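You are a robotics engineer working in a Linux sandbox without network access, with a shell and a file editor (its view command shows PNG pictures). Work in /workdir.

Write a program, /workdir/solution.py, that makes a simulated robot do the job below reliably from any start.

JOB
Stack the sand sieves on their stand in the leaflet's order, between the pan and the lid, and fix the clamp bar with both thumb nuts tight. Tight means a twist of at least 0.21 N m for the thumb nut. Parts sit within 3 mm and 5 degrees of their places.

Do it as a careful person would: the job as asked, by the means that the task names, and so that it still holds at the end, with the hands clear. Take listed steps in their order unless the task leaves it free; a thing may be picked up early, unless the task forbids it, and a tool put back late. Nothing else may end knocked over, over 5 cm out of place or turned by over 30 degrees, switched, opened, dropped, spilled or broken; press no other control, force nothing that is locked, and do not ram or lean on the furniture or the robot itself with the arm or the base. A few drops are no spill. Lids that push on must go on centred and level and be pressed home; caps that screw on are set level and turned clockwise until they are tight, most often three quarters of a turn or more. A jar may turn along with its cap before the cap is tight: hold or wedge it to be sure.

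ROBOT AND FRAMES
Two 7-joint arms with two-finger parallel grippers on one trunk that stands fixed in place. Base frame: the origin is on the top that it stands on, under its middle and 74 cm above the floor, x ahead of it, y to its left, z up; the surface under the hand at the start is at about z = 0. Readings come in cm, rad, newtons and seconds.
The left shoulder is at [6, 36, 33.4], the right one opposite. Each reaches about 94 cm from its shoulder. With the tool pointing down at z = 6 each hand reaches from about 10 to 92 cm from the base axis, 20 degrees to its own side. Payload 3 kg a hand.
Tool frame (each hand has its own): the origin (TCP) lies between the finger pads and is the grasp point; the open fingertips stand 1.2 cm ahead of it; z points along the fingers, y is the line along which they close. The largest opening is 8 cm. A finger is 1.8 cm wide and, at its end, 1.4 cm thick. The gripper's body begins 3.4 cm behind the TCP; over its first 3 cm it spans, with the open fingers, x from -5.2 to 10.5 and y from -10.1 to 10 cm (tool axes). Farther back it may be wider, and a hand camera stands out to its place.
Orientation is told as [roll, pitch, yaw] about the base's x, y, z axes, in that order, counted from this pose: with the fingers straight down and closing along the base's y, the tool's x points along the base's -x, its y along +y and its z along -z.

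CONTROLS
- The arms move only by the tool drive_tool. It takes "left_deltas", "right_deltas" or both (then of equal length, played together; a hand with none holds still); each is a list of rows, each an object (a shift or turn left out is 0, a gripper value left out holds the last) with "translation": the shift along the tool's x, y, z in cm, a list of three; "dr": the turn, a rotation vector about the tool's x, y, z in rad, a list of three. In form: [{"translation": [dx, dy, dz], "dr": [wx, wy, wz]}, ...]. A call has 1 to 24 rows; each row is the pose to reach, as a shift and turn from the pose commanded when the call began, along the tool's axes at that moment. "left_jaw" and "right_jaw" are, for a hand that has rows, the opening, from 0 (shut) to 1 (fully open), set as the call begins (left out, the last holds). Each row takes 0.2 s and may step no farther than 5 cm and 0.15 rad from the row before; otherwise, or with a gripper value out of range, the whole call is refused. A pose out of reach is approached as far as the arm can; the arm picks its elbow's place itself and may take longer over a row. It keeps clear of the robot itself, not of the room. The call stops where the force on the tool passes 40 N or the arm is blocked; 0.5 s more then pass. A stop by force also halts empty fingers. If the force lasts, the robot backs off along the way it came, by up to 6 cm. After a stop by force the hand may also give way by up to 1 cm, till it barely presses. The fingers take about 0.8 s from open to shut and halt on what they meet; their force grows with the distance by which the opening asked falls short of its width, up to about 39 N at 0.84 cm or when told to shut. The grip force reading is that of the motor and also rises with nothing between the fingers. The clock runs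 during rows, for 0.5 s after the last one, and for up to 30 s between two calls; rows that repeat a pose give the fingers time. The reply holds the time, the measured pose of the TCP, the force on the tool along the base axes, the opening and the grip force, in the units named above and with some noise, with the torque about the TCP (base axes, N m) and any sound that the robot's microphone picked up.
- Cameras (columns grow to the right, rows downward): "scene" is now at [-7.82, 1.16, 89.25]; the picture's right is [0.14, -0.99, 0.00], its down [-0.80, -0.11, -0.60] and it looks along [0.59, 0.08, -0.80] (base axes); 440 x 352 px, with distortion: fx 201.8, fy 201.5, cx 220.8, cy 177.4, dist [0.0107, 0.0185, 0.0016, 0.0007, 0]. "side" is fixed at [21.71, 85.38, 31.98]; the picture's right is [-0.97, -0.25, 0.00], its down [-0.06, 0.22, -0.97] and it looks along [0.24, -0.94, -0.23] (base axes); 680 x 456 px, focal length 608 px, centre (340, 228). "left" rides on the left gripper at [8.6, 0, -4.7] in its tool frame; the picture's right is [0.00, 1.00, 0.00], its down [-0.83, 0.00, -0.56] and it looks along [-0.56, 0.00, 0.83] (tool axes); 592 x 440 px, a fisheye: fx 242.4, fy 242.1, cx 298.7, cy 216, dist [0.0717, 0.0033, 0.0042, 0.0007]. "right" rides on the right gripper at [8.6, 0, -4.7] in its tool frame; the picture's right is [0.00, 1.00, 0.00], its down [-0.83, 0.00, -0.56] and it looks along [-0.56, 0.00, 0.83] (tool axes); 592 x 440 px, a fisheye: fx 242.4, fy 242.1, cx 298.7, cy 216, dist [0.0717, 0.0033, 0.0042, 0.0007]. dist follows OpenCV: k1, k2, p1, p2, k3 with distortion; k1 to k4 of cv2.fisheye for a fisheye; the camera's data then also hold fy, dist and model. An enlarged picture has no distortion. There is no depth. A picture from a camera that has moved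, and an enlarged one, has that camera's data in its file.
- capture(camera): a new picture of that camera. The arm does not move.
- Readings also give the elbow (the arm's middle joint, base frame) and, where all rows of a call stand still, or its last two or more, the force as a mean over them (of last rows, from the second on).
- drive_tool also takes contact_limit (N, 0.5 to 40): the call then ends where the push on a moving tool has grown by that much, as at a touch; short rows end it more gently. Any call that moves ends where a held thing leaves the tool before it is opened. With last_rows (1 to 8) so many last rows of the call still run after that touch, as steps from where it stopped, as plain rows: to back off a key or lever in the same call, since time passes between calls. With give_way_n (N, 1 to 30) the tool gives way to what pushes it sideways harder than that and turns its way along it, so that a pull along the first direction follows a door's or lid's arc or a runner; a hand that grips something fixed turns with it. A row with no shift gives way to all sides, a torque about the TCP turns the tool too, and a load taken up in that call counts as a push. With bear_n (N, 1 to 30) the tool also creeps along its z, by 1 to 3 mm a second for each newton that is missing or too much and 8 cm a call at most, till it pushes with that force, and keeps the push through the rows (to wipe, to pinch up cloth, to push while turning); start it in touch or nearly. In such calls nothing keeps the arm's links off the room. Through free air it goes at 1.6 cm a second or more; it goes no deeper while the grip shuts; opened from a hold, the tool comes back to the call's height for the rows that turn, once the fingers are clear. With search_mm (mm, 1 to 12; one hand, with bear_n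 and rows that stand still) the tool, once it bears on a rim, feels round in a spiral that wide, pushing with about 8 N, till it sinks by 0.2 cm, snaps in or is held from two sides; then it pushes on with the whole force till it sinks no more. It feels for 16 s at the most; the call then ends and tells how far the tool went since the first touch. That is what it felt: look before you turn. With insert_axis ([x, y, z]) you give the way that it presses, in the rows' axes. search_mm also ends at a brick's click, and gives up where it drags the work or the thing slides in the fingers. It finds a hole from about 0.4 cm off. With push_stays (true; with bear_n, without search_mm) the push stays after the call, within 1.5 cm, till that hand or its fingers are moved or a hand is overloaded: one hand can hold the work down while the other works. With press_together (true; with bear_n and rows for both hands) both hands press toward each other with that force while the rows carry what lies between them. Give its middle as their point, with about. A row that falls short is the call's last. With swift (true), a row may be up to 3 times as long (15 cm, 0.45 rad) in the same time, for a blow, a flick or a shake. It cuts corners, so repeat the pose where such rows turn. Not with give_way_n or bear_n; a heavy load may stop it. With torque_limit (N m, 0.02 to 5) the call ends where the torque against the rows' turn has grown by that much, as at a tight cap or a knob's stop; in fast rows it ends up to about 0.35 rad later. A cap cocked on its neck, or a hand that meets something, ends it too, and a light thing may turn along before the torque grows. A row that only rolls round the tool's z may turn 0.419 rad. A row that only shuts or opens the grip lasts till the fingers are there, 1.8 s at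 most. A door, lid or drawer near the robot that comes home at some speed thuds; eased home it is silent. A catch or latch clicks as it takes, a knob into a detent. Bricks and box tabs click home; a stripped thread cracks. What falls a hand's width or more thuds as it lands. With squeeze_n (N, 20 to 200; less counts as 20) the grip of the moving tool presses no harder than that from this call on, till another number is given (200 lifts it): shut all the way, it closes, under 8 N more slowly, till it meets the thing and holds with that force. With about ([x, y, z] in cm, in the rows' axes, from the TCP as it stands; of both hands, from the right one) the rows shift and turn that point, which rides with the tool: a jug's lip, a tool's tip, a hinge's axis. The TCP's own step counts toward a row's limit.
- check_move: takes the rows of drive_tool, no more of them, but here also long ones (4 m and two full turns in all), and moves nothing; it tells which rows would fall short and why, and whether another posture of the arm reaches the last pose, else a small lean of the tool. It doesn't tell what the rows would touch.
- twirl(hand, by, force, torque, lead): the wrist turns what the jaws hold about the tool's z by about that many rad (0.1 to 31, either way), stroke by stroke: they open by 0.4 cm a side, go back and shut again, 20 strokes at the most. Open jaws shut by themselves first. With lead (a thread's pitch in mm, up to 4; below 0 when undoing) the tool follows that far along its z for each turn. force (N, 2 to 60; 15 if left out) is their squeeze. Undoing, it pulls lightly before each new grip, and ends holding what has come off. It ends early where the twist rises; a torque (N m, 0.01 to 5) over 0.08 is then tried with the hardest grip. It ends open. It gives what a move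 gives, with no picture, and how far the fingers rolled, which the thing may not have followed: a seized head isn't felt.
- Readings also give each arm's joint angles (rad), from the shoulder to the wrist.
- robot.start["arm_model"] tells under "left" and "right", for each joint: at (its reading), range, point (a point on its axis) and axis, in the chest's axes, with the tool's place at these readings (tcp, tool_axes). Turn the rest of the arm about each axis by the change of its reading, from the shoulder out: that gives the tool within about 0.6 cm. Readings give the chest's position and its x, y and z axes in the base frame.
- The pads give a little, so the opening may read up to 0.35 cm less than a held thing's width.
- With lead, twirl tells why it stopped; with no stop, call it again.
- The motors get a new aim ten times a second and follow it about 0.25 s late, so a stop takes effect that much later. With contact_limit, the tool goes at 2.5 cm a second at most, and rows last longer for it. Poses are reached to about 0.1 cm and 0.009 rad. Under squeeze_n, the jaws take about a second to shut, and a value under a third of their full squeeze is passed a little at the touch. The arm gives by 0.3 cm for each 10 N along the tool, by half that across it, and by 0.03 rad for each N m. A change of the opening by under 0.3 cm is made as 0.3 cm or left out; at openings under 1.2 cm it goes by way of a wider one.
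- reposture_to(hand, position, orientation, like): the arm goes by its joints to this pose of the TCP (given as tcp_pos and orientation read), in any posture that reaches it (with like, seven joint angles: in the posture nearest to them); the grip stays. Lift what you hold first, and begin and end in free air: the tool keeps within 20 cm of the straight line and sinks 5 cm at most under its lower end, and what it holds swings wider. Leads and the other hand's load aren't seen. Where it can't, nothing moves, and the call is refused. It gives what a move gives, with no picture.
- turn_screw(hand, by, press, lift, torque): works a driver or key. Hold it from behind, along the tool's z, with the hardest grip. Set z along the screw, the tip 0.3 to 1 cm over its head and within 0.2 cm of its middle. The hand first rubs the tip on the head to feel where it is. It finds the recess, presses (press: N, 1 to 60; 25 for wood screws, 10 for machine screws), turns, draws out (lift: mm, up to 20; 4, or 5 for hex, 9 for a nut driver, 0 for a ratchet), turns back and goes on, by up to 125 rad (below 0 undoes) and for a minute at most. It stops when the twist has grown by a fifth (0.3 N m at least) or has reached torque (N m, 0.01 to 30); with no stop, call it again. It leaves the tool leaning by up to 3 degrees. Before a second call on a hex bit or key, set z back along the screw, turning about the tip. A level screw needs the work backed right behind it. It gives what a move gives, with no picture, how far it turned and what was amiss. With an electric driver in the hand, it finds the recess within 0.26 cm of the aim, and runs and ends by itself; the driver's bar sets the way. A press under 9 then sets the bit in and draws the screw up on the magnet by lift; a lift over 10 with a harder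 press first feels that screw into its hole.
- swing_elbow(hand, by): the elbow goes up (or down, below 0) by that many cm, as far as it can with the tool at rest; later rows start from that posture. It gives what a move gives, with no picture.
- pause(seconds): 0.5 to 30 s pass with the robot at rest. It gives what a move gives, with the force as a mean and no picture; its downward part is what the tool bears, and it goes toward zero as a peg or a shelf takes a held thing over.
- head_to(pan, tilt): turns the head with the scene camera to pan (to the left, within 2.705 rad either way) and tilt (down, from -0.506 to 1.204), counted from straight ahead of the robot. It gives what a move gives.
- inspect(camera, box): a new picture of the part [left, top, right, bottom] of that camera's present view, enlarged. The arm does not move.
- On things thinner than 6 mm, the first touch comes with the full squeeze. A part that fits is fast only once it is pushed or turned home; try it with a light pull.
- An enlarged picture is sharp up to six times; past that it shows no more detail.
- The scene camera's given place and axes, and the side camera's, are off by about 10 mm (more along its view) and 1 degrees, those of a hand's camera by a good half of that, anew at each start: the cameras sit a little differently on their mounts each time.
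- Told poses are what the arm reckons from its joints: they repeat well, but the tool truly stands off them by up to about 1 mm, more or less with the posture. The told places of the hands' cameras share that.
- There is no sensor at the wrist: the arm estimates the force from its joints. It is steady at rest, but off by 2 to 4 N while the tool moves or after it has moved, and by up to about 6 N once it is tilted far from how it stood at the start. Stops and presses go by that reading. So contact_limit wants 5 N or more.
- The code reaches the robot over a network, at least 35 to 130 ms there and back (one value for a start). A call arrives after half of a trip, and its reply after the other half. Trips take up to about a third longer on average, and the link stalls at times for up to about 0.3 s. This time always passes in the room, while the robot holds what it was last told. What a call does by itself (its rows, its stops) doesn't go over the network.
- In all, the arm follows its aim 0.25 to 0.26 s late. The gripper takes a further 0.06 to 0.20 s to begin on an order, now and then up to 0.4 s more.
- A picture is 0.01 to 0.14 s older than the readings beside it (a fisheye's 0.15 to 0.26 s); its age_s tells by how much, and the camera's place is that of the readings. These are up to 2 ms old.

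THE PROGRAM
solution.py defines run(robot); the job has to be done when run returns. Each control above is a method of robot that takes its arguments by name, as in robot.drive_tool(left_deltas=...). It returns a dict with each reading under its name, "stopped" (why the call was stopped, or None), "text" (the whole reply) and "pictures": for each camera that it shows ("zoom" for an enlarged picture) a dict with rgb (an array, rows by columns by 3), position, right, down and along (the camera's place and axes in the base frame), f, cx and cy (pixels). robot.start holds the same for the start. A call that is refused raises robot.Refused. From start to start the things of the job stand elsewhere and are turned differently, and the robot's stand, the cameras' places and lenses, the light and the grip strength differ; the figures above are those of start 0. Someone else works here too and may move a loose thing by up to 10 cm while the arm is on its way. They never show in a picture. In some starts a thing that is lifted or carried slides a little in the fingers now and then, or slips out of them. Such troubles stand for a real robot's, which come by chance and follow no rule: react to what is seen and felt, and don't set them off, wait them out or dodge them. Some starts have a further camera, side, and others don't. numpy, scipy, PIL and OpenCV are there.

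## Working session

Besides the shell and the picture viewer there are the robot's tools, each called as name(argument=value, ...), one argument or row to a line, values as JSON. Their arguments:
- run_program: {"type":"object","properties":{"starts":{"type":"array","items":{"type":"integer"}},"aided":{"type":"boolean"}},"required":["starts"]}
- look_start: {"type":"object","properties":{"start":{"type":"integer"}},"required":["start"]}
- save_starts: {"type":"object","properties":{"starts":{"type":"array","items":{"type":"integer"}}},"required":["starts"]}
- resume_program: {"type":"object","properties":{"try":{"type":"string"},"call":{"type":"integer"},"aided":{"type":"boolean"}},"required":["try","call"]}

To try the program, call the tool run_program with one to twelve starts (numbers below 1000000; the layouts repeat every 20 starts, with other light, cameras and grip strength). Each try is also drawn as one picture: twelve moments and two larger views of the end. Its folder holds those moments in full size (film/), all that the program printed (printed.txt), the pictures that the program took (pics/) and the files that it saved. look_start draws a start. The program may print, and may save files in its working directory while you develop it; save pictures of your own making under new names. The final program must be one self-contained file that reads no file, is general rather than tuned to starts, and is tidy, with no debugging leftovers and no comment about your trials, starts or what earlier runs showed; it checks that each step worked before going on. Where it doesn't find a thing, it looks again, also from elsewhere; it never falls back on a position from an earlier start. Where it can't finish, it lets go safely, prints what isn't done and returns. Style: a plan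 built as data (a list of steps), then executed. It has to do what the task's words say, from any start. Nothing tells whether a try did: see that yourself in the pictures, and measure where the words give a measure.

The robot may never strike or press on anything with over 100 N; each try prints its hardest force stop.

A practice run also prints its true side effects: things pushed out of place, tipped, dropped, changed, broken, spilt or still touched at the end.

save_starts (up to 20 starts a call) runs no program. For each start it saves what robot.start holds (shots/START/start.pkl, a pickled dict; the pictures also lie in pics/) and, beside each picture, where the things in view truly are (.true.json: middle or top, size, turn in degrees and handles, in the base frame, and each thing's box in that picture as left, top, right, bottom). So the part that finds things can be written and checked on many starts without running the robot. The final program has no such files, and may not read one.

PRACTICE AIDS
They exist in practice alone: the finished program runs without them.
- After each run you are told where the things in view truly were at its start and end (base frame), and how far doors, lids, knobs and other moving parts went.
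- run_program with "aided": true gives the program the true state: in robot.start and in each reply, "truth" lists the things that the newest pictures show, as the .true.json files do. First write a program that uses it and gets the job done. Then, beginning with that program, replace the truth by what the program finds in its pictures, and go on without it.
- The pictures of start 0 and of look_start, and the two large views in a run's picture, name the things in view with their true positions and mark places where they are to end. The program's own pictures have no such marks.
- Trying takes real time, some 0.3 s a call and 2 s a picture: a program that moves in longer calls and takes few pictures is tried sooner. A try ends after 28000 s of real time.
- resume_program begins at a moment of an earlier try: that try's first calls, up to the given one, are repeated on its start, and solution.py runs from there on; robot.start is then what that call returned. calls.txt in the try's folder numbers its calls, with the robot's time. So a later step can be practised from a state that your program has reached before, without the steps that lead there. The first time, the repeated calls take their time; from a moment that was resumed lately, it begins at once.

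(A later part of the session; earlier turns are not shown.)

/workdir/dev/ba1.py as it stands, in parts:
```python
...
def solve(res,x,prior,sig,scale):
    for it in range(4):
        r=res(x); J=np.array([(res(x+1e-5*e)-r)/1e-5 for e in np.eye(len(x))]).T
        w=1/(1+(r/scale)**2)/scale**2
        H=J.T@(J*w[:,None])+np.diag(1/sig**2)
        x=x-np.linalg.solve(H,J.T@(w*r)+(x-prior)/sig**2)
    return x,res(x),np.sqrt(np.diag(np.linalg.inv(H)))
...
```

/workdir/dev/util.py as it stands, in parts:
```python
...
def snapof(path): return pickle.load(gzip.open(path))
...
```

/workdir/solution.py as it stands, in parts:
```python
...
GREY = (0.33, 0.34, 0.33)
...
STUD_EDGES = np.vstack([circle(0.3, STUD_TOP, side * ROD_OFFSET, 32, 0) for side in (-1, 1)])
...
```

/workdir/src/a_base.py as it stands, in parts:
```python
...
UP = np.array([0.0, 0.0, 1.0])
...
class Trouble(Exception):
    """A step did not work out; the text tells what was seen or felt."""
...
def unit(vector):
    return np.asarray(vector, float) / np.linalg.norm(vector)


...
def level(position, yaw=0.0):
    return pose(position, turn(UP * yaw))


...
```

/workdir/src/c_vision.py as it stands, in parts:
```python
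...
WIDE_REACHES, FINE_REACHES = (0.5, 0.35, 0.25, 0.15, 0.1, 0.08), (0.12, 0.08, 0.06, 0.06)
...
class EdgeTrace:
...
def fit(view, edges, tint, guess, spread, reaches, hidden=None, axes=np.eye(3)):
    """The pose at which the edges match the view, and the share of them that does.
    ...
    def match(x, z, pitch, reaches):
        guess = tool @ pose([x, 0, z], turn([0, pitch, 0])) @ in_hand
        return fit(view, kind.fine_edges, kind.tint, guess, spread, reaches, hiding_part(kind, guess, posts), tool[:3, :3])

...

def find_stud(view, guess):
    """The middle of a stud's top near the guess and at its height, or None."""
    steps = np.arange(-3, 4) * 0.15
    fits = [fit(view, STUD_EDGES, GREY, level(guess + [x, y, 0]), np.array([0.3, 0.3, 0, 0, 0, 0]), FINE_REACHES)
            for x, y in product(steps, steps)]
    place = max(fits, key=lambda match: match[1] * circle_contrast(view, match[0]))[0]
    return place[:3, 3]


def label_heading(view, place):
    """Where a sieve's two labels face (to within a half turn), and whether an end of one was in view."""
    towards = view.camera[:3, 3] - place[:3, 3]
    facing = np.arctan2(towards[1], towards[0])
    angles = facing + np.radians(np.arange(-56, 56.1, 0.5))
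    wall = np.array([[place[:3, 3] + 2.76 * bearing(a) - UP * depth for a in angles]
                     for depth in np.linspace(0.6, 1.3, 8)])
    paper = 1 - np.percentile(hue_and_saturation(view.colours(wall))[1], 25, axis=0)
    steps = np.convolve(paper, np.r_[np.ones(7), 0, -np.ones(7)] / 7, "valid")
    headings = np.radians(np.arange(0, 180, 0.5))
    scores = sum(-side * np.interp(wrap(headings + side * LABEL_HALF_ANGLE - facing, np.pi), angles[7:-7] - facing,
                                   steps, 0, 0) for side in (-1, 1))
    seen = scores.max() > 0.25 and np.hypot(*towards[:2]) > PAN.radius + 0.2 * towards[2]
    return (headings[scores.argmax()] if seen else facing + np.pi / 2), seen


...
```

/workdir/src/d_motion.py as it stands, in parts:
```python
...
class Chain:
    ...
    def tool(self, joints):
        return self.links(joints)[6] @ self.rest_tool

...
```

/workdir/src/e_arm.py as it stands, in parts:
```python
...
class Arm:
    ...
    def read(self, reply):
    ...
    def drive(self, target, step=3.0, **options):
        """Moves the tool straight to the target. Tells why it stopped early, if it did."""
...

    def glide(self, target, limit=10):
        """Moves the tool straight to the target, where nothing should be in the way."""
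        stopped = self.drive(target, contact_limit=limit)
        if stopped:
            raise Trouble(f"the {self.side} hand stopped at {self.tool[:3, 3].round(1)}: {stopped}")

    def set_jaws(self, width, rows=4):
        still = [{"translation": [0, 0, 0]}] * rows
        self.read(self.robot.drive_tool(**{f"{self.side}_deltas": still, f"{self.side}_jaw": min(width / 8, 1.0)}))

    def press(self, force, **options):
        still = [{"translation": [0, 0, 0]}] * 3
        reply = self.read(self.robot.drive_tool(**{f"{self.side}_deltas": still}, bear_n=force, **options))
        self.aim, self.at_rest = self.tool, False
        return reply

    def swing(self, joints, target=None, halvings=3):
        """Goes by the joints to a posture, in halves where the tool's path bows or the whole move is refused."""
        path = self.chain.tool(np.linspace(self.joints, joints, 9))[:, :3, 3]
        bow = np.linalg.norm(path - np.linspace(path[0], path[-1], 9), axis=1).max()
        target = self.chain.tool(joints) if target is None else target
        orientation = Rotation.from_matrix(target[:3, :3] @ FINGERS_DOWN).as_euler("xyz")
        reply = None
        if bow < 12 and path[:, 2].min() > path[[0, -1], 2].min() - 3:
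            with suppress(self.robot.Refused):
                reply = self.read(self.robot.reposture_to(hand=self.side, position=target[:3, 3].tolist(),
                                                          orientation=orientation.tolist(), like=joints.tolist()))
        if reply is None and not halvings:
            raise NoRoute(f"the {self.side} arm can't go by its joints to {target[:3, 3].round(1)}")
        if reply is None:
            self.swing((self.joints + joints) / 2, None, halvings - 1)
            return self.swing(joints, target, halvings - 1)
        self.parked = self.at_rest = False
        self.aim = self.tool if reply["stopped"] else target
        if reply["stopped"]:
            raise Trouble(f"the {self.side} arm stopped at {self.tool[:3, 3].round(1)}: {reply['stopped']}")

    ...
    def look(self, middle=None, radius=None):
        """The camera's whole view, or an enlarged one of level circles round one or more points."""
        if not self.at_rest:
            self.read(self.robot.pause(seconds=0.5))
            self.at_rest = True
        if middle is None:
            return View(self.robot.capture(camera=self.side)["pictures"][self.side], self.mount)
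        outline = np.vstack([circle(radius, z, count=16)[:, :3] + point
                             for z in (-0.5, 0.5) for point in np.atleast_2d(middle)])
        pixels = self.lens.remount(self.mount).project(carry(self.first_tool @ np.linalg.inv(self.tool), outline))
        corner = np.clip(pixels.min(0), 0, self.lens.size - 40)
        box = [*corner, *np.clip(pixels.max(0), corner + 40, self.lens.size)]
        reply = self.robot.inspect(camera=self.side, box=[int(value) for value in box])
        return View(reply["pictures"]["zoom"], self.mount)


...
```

View /workdir/start0/pics/000_side.png

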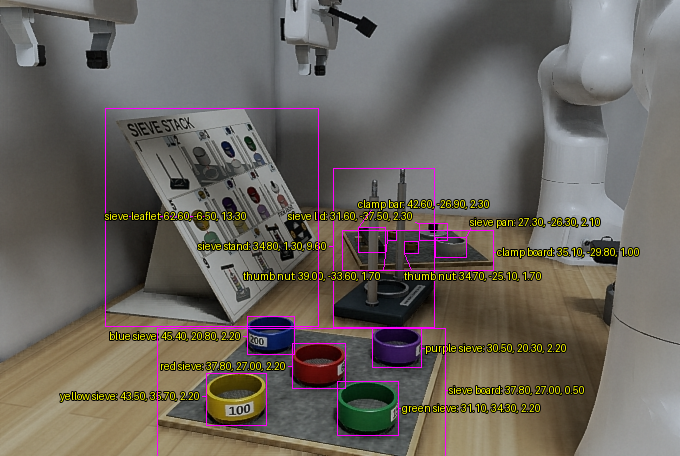

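```bash
cd /workdir && ls runs/021_start0 runs/026_start0 | head -40; for r in 021 022 023 024 025 026 027; do echo == $r; cat runs/${r}_start0/printed.txt | cut -c1-330; done
```

```text
runs/021_start0:
calls.txt
film
film.png
log.txt
pics
printed.txt
snap_bar.pkl.gz
snap_barhover.pkl.gz
snap_lid.pkl.gz
solution.py

runs/026_start0:
calls.txt
film
film.png
log.txt
pics
printed.txt
snap_rolled.pkl.gz
snap_t1.pkl.gz
snap_t2.pkl.gz
snap_t3.pkl.gz
solution.py
== 021
45   inhand [-0.13  0.05 -0.08] tilt 0.3 below-guess [0.03 0.03 0.03] 0.8913043478260869
47    home [0.01 0.02 1.19] 0.27867830149343004
50    touch [0.34 0.05 0.45] [-2.3 -0.3  1.5]
60    search [ 0.21  0.24 -0.25] [-0.8 -0.2 -0.2]
67   after (array([-0.03,  0.04, -0.07]), np.float64(16.572346327985244), np.float64(2.1626499486441646))
85 right 2.35 [-0.03  0.06 -0.08] [ -0.1   -0.03 179.94]
99 -7 0 [ 0.02 -0.2  -0.  ] 1.0
99 -7 1 [ 0.06 -0.06 -0.  ] 1.0
105 7 0 [-0.1  -0.12 -0.  ] 1.0
105 7 1 [-0.08 -0.02 -0.  ] 0.96875
110 [-0.05  0.06 -0.09] [   0.14    0.04 -179.94]
111    home [-0.1   0.01  2.72] 0.09367335291808428
112    home [0.03 0.03 2.91] 0.09367335291808428
113    home [0.   0.01 2.74] 0.03490436113669012
121    touch [0.03 0.04 0.04] [-1.7  0.1  0.4]
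132 bar (array([34.77,  1.29, 17.98]), array([ 0.02, -0.06,  0.11]), array([ 0.46,  0.53, -0.04]))
== 022
176 right 2.75 [-0.21  0.09  0.08] [ -0.34   0.52 -39.99]
190 [-0.33  0.07  0.15] 0.3924630335382026
190 [-0.06 -0.08 -0.  ] 1.0
== 023
35 [ 0.04  0.05 -0.04] 0.3808960828545471
35 [-0.07 -0.17  0.07] 1.0
35 stud [33.68 -4.73 20.8 ]
39    home [0.   0.05 0.52] 0.4326678458061246
40    home [ 0.   -0.03  0.5 ] 0.3244440724435223
44 touch [ 0.    0.01 -0.03] [-1.5 -1.5  2.7] -0.623
81 twirl {'by': 6.28, 'lead': 1.25, 'torque': 0.25} ['time: 514.8', 'heard: thud', 'fingers rolled: 2.443', 'strokes: 2', 'stopped: the grip shut on nothing'] [33.67 -4.63 20.44] [ 0.9 -2.4 -0.3] 0.04 -1.304
84 nut [33.71 -4.68 19.87] [ 0.07 -0.    0.57] 0.557576663213863 0.3819444444444445
86 twirl {'by': 25, 'lead': 1.25, 'torque': 0.25} ['time: 518.1', 'fingers rolled: 0.0', 'strokes: 0', 'stopped: the jaws are shut, and hold nothing'] [33.67 -4.63 20.44] [ 1.  -2.3 -0.3] 0.04 -1.304
88 nut [33.61 -4.73 19.87] [0.06 0.1  0.57] 0.5416199694285958 0.31250000000000006
== 024
19 press [ 0.01 -0.   -0.05] [-2.2 -2.3  5. ] ['chest axes: [[1.0, 0.0, 0.0], [0.0, 1.0, 0.0], [0.0, 0.0, 1.0]]', 'head pan, tilt: [0.141, 0.932]']
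Traceback (most recent call last):
  File "solution.py", line 1219, in run
    roll(arm,-1.5,bear_n=6)
    ~~~~^^^^^^^^^^^^^^^^^^^
  File "solution.py", line 1213, in roll
    n=int(np.ceil(abs(by)/0.3)); r=arm.read(arm.robot.drive_tool(**{arm.side+'_deltas':[{'dr':[0,0,by*(i+1)/n]} for i in range(n)]},**k)); arm.aim=arm.tool; arm.at_rest=False
                                            ~~~~~~~~~~~~~~~~~~~~^^^^^^^^^^^^^^^^^^^^^^^^^^^^^^^^^^^^^^^^^^^^^^^^^^^^^^^^^^^^^^^^^^^^^^^^
  File "solution.py", line 1173, in call
    short={a:(np.round(v[-1]['translation'],2).tolist(),np.round(v[-1].get('dr',[0]),3).tolist(),len(v)) if a.endswith('deltas') else np.round(v,2).tolist() if isinstance(v,(list,float)) else v for a,v in k.items()}
                       ~~~~~^^^^^^^^^^^^^^^
KeyError: 'translation'
== 025
14 press [ 0.01 -0.   -0.05] [-2.2 -2.3  5. ] ['chest axes: [[1.0, 0.0, 0.0], [0.0, 1.0, 0.0], [0.0, 0.0, 1.0]]', 'head pan, tilt: [0.141, 0.932]']
22 roll -1.5 [33.82 -4.59 20.33] [2.3 0.9 5.9] [0.07, 0.18, -0.23] -2.098 ["right joints allow a turn about the tool's z of: [4.887, -1.571]"]
27 roll 1.2 [33.81 -4.6  20.31] [1.2 1.8 4.9] [-0.19, 0.02, -0.09] -0.927 ["right joints allow a turn about the tool's z of: [3.665, -2.793]"]
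35 roll 1.2 [33.79 -4.6  20.28] [1.9 1.1 5.1] [-0.02, -0.01, -0.08] 0.25 ["right joints allow a turn about the tool's z of: [2.443, -4.014]"]
41 roll 1.2 [33.77 -4.61 20.25] [2.2 2.4 2.2] [-0.02, -0.01, -0.19] 1.421 ["right joints allow a turn about the tool's z of: [0.698, -5.236]"]
48 roll 1.2 [34.21 -5.03 20.24] [  2.4 -18.2  33. ] [-0.12, 0.2, -0.05] 2.086 ["right joints allow a turn about the tool's z of: [0.0, -6.283]"]
56 [ 0.15  0.04 -0.07] [34.3  -4.9  20.31]
65 pull [ 0.53 -0.15 -0.47] [ 6.3 -8.8 12.2]
== 026
5 [-2.86 -1.73 -2.86  0.1  -2.86 -0.58 -3.65] [2.86 1.73 2.86 3.04 2.86 3.12 2.08]
22 search [-0.09 -0.19 -0.41] [33.65 -4.89 20.35] [-0.4 -0.1 -1.5] ['head pan, tilt: [0.141, 0.932]', 'stopped in row 3 (right hand): it sank and bears again, or is held from two sides; the commanded pose is now the measured one']
32 roll 2.0 [33.57 -4.58 20.32] [-7.3  7.5  6.2] [-0.12, -0.05, -0.23] 1.312 ["right joints allow a turn about the tool's z of: [1.396, -5.061]"]
39 pull [-0.16  0.08 -0.44] [-4.6  3.  -1.4]
189 twirl {'by': 25, 'lead': 1.25, 'torque': 0.25} ['time: 566.3', 'fingers rolled: 16.755', 'strokes: 6'] [33.69 -4.78 20.05] [-0.3 -1.5 -0.4] 4.15 2.063
192 nut [33.73 -4.54 20.01] [0.24 0.03 0.04] 0.22434124530280095 1.0
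321 twirl {'by': 25, 'lead': 1.25, 'torque': 0.25} ['time: 629.6', 'fingers rolled: 15.708', 'strokes: 6'] [33.68 -4.87 19.63] [-0.3 -0.3 -0.3] 4.15 2.066
325 nut [33.73 -4.54 19.72] [ 0.34  0.02 -0.09] 0.1763765221473271 0.9855072463768116
397 twirl {'by': 25, 'lead': 1.25, 'torque': 0.25} ['time: 664.9', 'fingers rolled: 3.211', 'strokes: 4', 'stopped: the twist at the wrist rose to the torque asked for'] [33.66 -4.8  19.58] [-1.5 -1.9  0. ] 4.15 -0.576
402 nut [33.54 -5.07 19.62] [ 0.29  0.03 -0.03] 0.09041628979484724 0.9855072463768116
== 027
314 nut [33.9  -4.87 19.67] [ 0.26 -0.03 -0.02] 0.19497652932526494 0.9347826086956522
319 [{'name': 'thumb nut', 'centre': [34.7, -25.1, 1.7], 'size': [2.9, 2.9, 1.6], 'yaw': -69.0, 'tilt': 0, 'foot_top_z': [0.9, 2.5]}, {'name': 'thumb nut', 'centre': [33.7, -4.9, 18.8], 'size': [2.9, 2.9, 1.6], 'yaw': 62.0, 'tilt': 0, 'foot_top_z': [18.0, 19.6]}]
327 0 -2.014 lag -0.004 [0.07, -0.1, -0.07] [-0.7 -3.4  1.1] 
331 1 -1.642 lag -0.004 [0.19, -0.29, -0.2] [-5.1 -7.5  2.2] 
336 2 -1.251 lag -0.003 [-0.08, 0.01, -0.16] [-2.3 -9.4  3.1] [('stand', [34.4, 1.1, 9.6], -97.0), ('b nut', [33.7, -4.8, 18.8], -1.0)]
340 3 -0.866 lag -0.003 [0.0, -0.1, -0.23] [ -6.  -11.2   2.7] 
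345 4 -0.482 lag 0.001 [0.05, -0.08, -0.1] [ -8.1 -11.3   6. ] 
350 5 -0.380 lag -0.002 [-0.15, -0.28, -0.03] [ -6.8 -12.2   5.8] [('stand', [34.5, 1.0, 9.6], -96.0), ('b nut', [34.0, -4.9, 18.8], -53.0)]
355 6 -0.281 lag -0.005 [-0.18, -0.25, -0.14] [ -5.6 -10.8   2.4] 
359 7 -0.185 lag -0.005 [-0.04, 0.0, -0.21] [ -5.2 -10.3   2.8] 
364 8 -0.086 lag -0.006 [-0.12, -0.16, -0.11] [-5.7 -8.9  2.7] [('stand', [34.5, 1.0, 9.6], -95.0), ('b nut', [34.0, -4.9, 18.8], -70.0)]
368 9 0.009 lag -0.005 [-0.16, -0.27, -0.22] [-6.  -9.9  2.6] 
372 10 0.101 lag -0.001 [0.11, -0.36, -0.11] [ -6.1 -11.7   2.5] 
377 11 0.201 lag -0.004 [-0.05, -0.32, -0.17] [-5.3 -9.6  5.4] [('stand', [34.6, 1.0, 9.6], -95.0), ('b nut', [34.1, -5.0, 18.8], -87.0)]
381 12 0.298 lag -0.006 [0.1, -0.28, -0.12] [-6.2 -6.9  2.5] 
385 13 0.379 lag -0.005 [-0.11, -0.22, -0.09] [-6.2 -7.4  3.1] 
391 14 0.473 lag -0.005 [-0.09, -0.34, 0.01] [-6.8 -2.9  2.5] [('stand', [34.6, 1.0, 9.6], -95.0), ('b nut', [34.1, -5.0, 18.8], -104.0)]
395 15 0.564 lag -0.001 [-0.08, -0.09, -0.04] [-5.5 -4.1  2.7] 
399 16 0.654 lag 0.004 [0.18, -0.16, -0.06] [-5.5 -5.7  1.9] 
405 17 0.745 lag 0.004 [-0.07, -0.18, -0.03] [-5.2 -4.2  1.9] [('stand', [34.6, 1.0, 9.6], -95.0), ('b nut', [34.1, -5.0, 18.8], -121.0)]
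409 18 0.834 lag 0.006 [0.06, -0.07, 0.06] [-6.7 -3.9  4.5] 
413 19 0.927 lag 0.012 [0.11, 0.16, 0.33] [-5.6 -3.1 -1.1] 
419 20 1.016 lag 0.014 [0.12, -0.09, 0.45] [-3.9  0.2 -0.4] [('stand', [34.6, 1.0, 9.6], -95.0), ('b nut', [34.1, -5.0, 18.8], -136.0)]
423 21 1.112 lag 0.015 [-0.18, -0.09, 0.38] [-3.1  0.3 -0.4] 
427 22 1.199 lag 0.008 [0.04, -0.06, 0.28] [-0.2 -1.4 -1.8] 
432 23 1.278 lag 0.005 [-0.06, 0.07, 0.31] [ 1.2  0.2 -1.1] [('stand', [34.6, 1.0, 9.6], -95.0), ('b nut', [34.1, -5.0, 18.8], -140.0)]
```

```bash
cd /workdir && for r in 021 023 026; do echo == $r; awk '/^def run/{f=1} f' runs/${r}_start0/solution.py; done; grep -n "twirl" runs/026_start0/log.txt | cut -c1-420
```

```text
== 021
def run(robot):
    j=restore(robot,'/workdir/runs/019_start0/snap_red.pkl.gz',257)
    j.stack_part(LID,0.3); snap(j,'lid')
    seat=at_height(j.room.stand,j.stack_top()+BAR.rise)
    arm=j.pick_up(BAR,seat); say(arm.side,arm.opening,arm.held.in_hand[:3,3],np.degrees(turn_between(pose(axes=FINGERS_DOWN),arm.held.in_hand)))
    j.hover(arm,seat); snap(j,'barhover')
    over=arm.aim
    for y in (-7,7):
        arm.drive(over@pose([0,y,0])); 
        studs=carry(j.room.stand,[[s*6,0,19.2] for s in(-1,1)])
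        arm.look(); vs=[arm.look(s,1.5) for s in studs]
        for k,v in enumerate(vs):
            p,a=fit(v,STUD_EDGES[32*k:32*k+32],GREY,j.room.stand,np.array([.3,.3,0,0,0,0]),(0.25,0.15,0.1,0.06,0.05)); say(y,k,(p-j.room.stand)[:3,3],a)
    arm.drive(over)
    j.look_at_held(arm); say(arm.held.in_hand[:3,3],np.degrees(turn_between(pose(axes=FINGERS_DOWN),arm.held.in_hand)))
    j.home_in(arm,seat,2.8)
    j.lower_onto(arm,seat)
    arm.look()
    arm.set_jaws(3.6); part=arm.held; part.pose=arm.tool@part.in_hand; arm.held=None; arm.glide(at_height(arm.aim,25))
    p=find_part(arm.look(part.outline(),2.5),BAR,part.pose,0.5,arm.posts()); say('bar',None if p is None else (p[:3,3],(p-seat)[:3,3],np.degrees(turn_between(seat,p))))
    j.stack.append(part); j.wanted.remove(BAR); snap(j,'bar')
== 023
def run(robot):
    j=restore(robot,'/workdir/runs/022_start0/snap_nuthover.pkl.gz'); arm=j.right
    arm.held.in_hand[:3,3]=0
    seat=j.room.stand@pose([6,0,20.8])
    v=arm.look([seat[:3,3]-1.6*UP,arm.tool[:3,3]],2)
    j.look_at_held(arm,v); say(arm.held.in_hand[:3,3],np.degrees(tilt_of(arm.held.pose)))
    p,a=fit(v,STUD_EDGES[32:],GREY,shifted(j.room.stand,0.07*UP),np.array([.3,.3,0,0,0,0]),(0.25,0.15,0.1,0.06,0.05)); say((p-j.room.stand)[:3,3],a)
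    j.room.stand=at_height(p,0); seat=j.room.stand@pose([6,0,20.8]); say('stud',seat[:3,3])
    j.home_in(arm,seat,0.5)
    arm.drive(shifted(arm.aim,-1.5*UP),step=0.2,contact_limit=6); say('touch',j.misfit(arm,seat),arm.force,arm.joints[6])
    snap(j,'nuttouch')
    tw(arm,by=6.28,lead=1.25,torque=0.25); seen(j,arm,arm.tool[2,3])
    tw(arm,by=25,lead=1.25,torque=0.25); seen(j,arm,arm.tool[2,3])
    snap(j,'nutmid')
== 026
def run(robot):
    j=restore(robot,'/workdir/runs/023_start0/snap_nuttouch.pkl.gz'); arm=j.right
    say(arm.chain.low,arm.chain.high)
    seat=j.room.stand@pose([6,0,20.8])
    r=arm.press(8,search_mm=3); say('search',j.misfit(arm,seat),arm.tool[:3,3],arm.force,r['text'].split('\n')[-2:])
    roll(arm,2.0,bear_n=6)
    snap(j,'rolled')
    a=arm.aim; arm.drive(shifted(arm.aim,0.6*UP),step=0.15,contact_limit=10); say('pull',j.misfit(arm,seat),arm.force); arm.drive(a)
    tw(arm,by=25,lead=1.25,torque=0.25); seen(j,arm,arm.tool[2,3]); snap(j,'t1')
    tw(arm,by=25,lead=1.25,torque=0.25); seen(j,arm,arm.tool[2,3]); snap(j,'t2')
    tw(arm,by=25,lead=1.25,torque=0.25); seen(j,arm,arm.tool[2,3]); snap(j,'t3')
10:189 360 twirl {'hand': 'right', 'by': 25, 'lead': 1.25, 'torque': 0.25} -> t566.3 p[33.69, -4.78, 20.05] o[0.0, 0.012, -1.646] q[-0.29 -0.41  1.19  2.62  0.58  0.76  2.06] F[-0.3, -1.5, -0.4] T[0.2, 0.02, -0.1] w4.15 ['fingers rolled: 16.755', 'strokes: 6']
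11:189 SAY twirl {'by': 25, 'lead': 1.25, 'torque': 0.25} ['time: 566.3', 'fingers rolled: 16.755', 'strokes: 6'] [33.69 -4.78 20.05] [-0.3 -1.5 -0.4] 4.15 2.063
16:321 363 twirl {'hand': 'right', 'by': 25, 'lead': 1.25, 'torque': 0.25} -> t629.6 p[33.68, -4.87, 19.63] o[-0.002, 0.011, -1.654] q[-0.32 -0.41  1.21  2.63  0.59  0.75  2.07] F[-0.3, -0.3, -0.3] T[0.06, 0.01, -0.05] w4.15 ['fingers rolled: 15.708', 'strokes: 6']
17:321 SAY twirl {'by': 25, 'lead': 1.25, 'torque': 0.25} ['time: 629.6', 'fingers rolled: 15.708', 'strokes: 6'] [33.68 -4.87 19.63] [-0.3 -0.3 -0.3] 4.15 2.066
22:397 366 twirl {'hand': 'right', 'by': 25, 'lead': 1.25, 'torque': 0.25} -> t664.9 p[33.66, -4.8, 19.58] o[0.0, -0.011, 1.27] q[ 0.23 -0.2   0.64  2.65  0.21  0.65 -0.58] F[-1.5, -1.9, 0.0] T[0.22, -0.14, -0.17] w4.15 ['fingers rolled: 3.211', 'strokes: 4', 'stopped: the twist at the wrist rose to the torque asked for']
23:397 SAY twirl {'by': 25, 'lead': 1.25, 'torque': 0.25} ['time: 664.9', 'fingers rolled: 3.211', 'strokes: 4', 'stopped: the twist at the wrist rose to the torque asked for'] [33.66 -4.8  19.58] [-1.5 -1.9  0. ] 4.15 -0.576
```

```bash
cd /workdir && python3 - <<'EOF'
import re
p='src/c_vision.py'; s=open(p).read()
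a=s.index('def find_stud('); b=s.index('def label_heading(')
s=s[:a]+'''def find_stud(view, guess):
    """The middle of a stud's top near the guess and at its height, or None."""
    steps = np.arange(-4, 5) * 0.15
    fits = [fit(view, STUD_EDGES, GREY, level(guess + [x, y, 0]), np.array([0.3, 0.3, 0, 0, 0, 0]), FINE_REACHES)
            for x, y in product(steps, steps)]
    place, agreement = max(fits, key=lambda match: match[1])
    return place[:3, 3] if agreement > 0.82 else None


def crossing(sightings, height):
    """The point nearest to lines of sight, each given as (camera, point), that lies at about that height."""
    normal, pull = np.diag([0, 0, 0.02]), UP * 0.02 * height
    for camera, point in sightings:
        across = np.eye(3) - np.outer(unit(point - camera), unit(point - camera))
        normal, pull = normal + across, pull + across @ point
    return np.linalg.solve(normal, pull)


'''+s[b:]
open(p,'w').write(s)

p='src/e_arm.py'; s=open(p).read()
a=s.index('    def glide('); b=s.index('    def swing(')
s=s[:a]+'''    def glide(self, target, limit=10):
        """Moves the tool straight to the target, where nothing should be in the way."""
        stopped = self.drive(target, **({"contact_limit": limit} if limit else {}))
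        if stopped:
            raise Trouble(f"the {self.side} hand stopped at {self.tool[:3, 3].round(1)}: {stopped}")

    def wait(self, seconds=0.5):
        self.read(self.robot.pause(seconds=seconds))
        self.at_rest = True

    def set_jaws(self, width, rows=4):
        still = [{"translation": [0, 0, 0]}] * rows
        self.read(self.robot.drive_tool(**{f"{self.side}_deltas": still, f"{self.side}_jaw": min(width / 8, 1.0)}))

    def grips(self, kind):
        return abs(self.opening - kind.grip_width + 0.1) < 0.45

    def press(self, force, roll=0.0, **options):
        """Bears down with that force, and rolls the tool clockwise as far as asked or as the wrist allows."""
        roll = min(roll, max(0.0, self.chain.high[6] - self.joints[6] - 0.15))
        rows = [{"dr": [0, 0, angle]} for angle in np.linspace(0, roll, 4 + int(roll / 0.3))[1:]]
        self.read(self.robot.drive_tool(**{f"{self.side}_deltas": rows}, bear_n=force, **options))
        self.aim, self.at_rest = self.tool, False

    def twirl(self, angle, torque):
        """Screws what is between the jaws; tells whether the twist rose to that torque."""
        reply = self.read(self.robot.twirl(hand=self.side, by=float(np.clip(angle, -30, 30)), torque=torque,
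                                           lead=float(np.copysign(10 * THREAD_PITCH, angle))))
        self.aim, self.at_rest = self.tool, False
        return "rose to the torque" in (reply["stopped"] or "")

'''+s[b:]
s=s.replace('''            self.read(self.robot.pause(seconds=0.5))
            self.at_rest = True
        if middle''','''            self.wait()
        if middle''')
open(p,'w').write(s)
EOF
python3 - <<'EOF'
import sys; sys.path.insert(0,'/workdir/dev')
from util import *
S=snapof('/workdir/runs/021_start0/snap_bar.pkl.gz')
for side in ('left','right'):
    m=S['start']['arm_model'][side]; print(side,np.dot(m['axis'][6],m['tool_axes'][2]),m['range'][6])
EOF
grep -n "bear_n" runs/026_start0/calls.txt | cut -c1-400; tail -5 runs/026_start0/calls.txt | cut -c1-300
```

```text
left -1.0000018 [-3.64774, 2.07694]
right 1.00000052 [-3.64774, 2.07694]
364 630.7 s pause
365 630.8 s inspect
366 664.9 s twirl
367 666.0 s pause
368 666.0 s inspect
```

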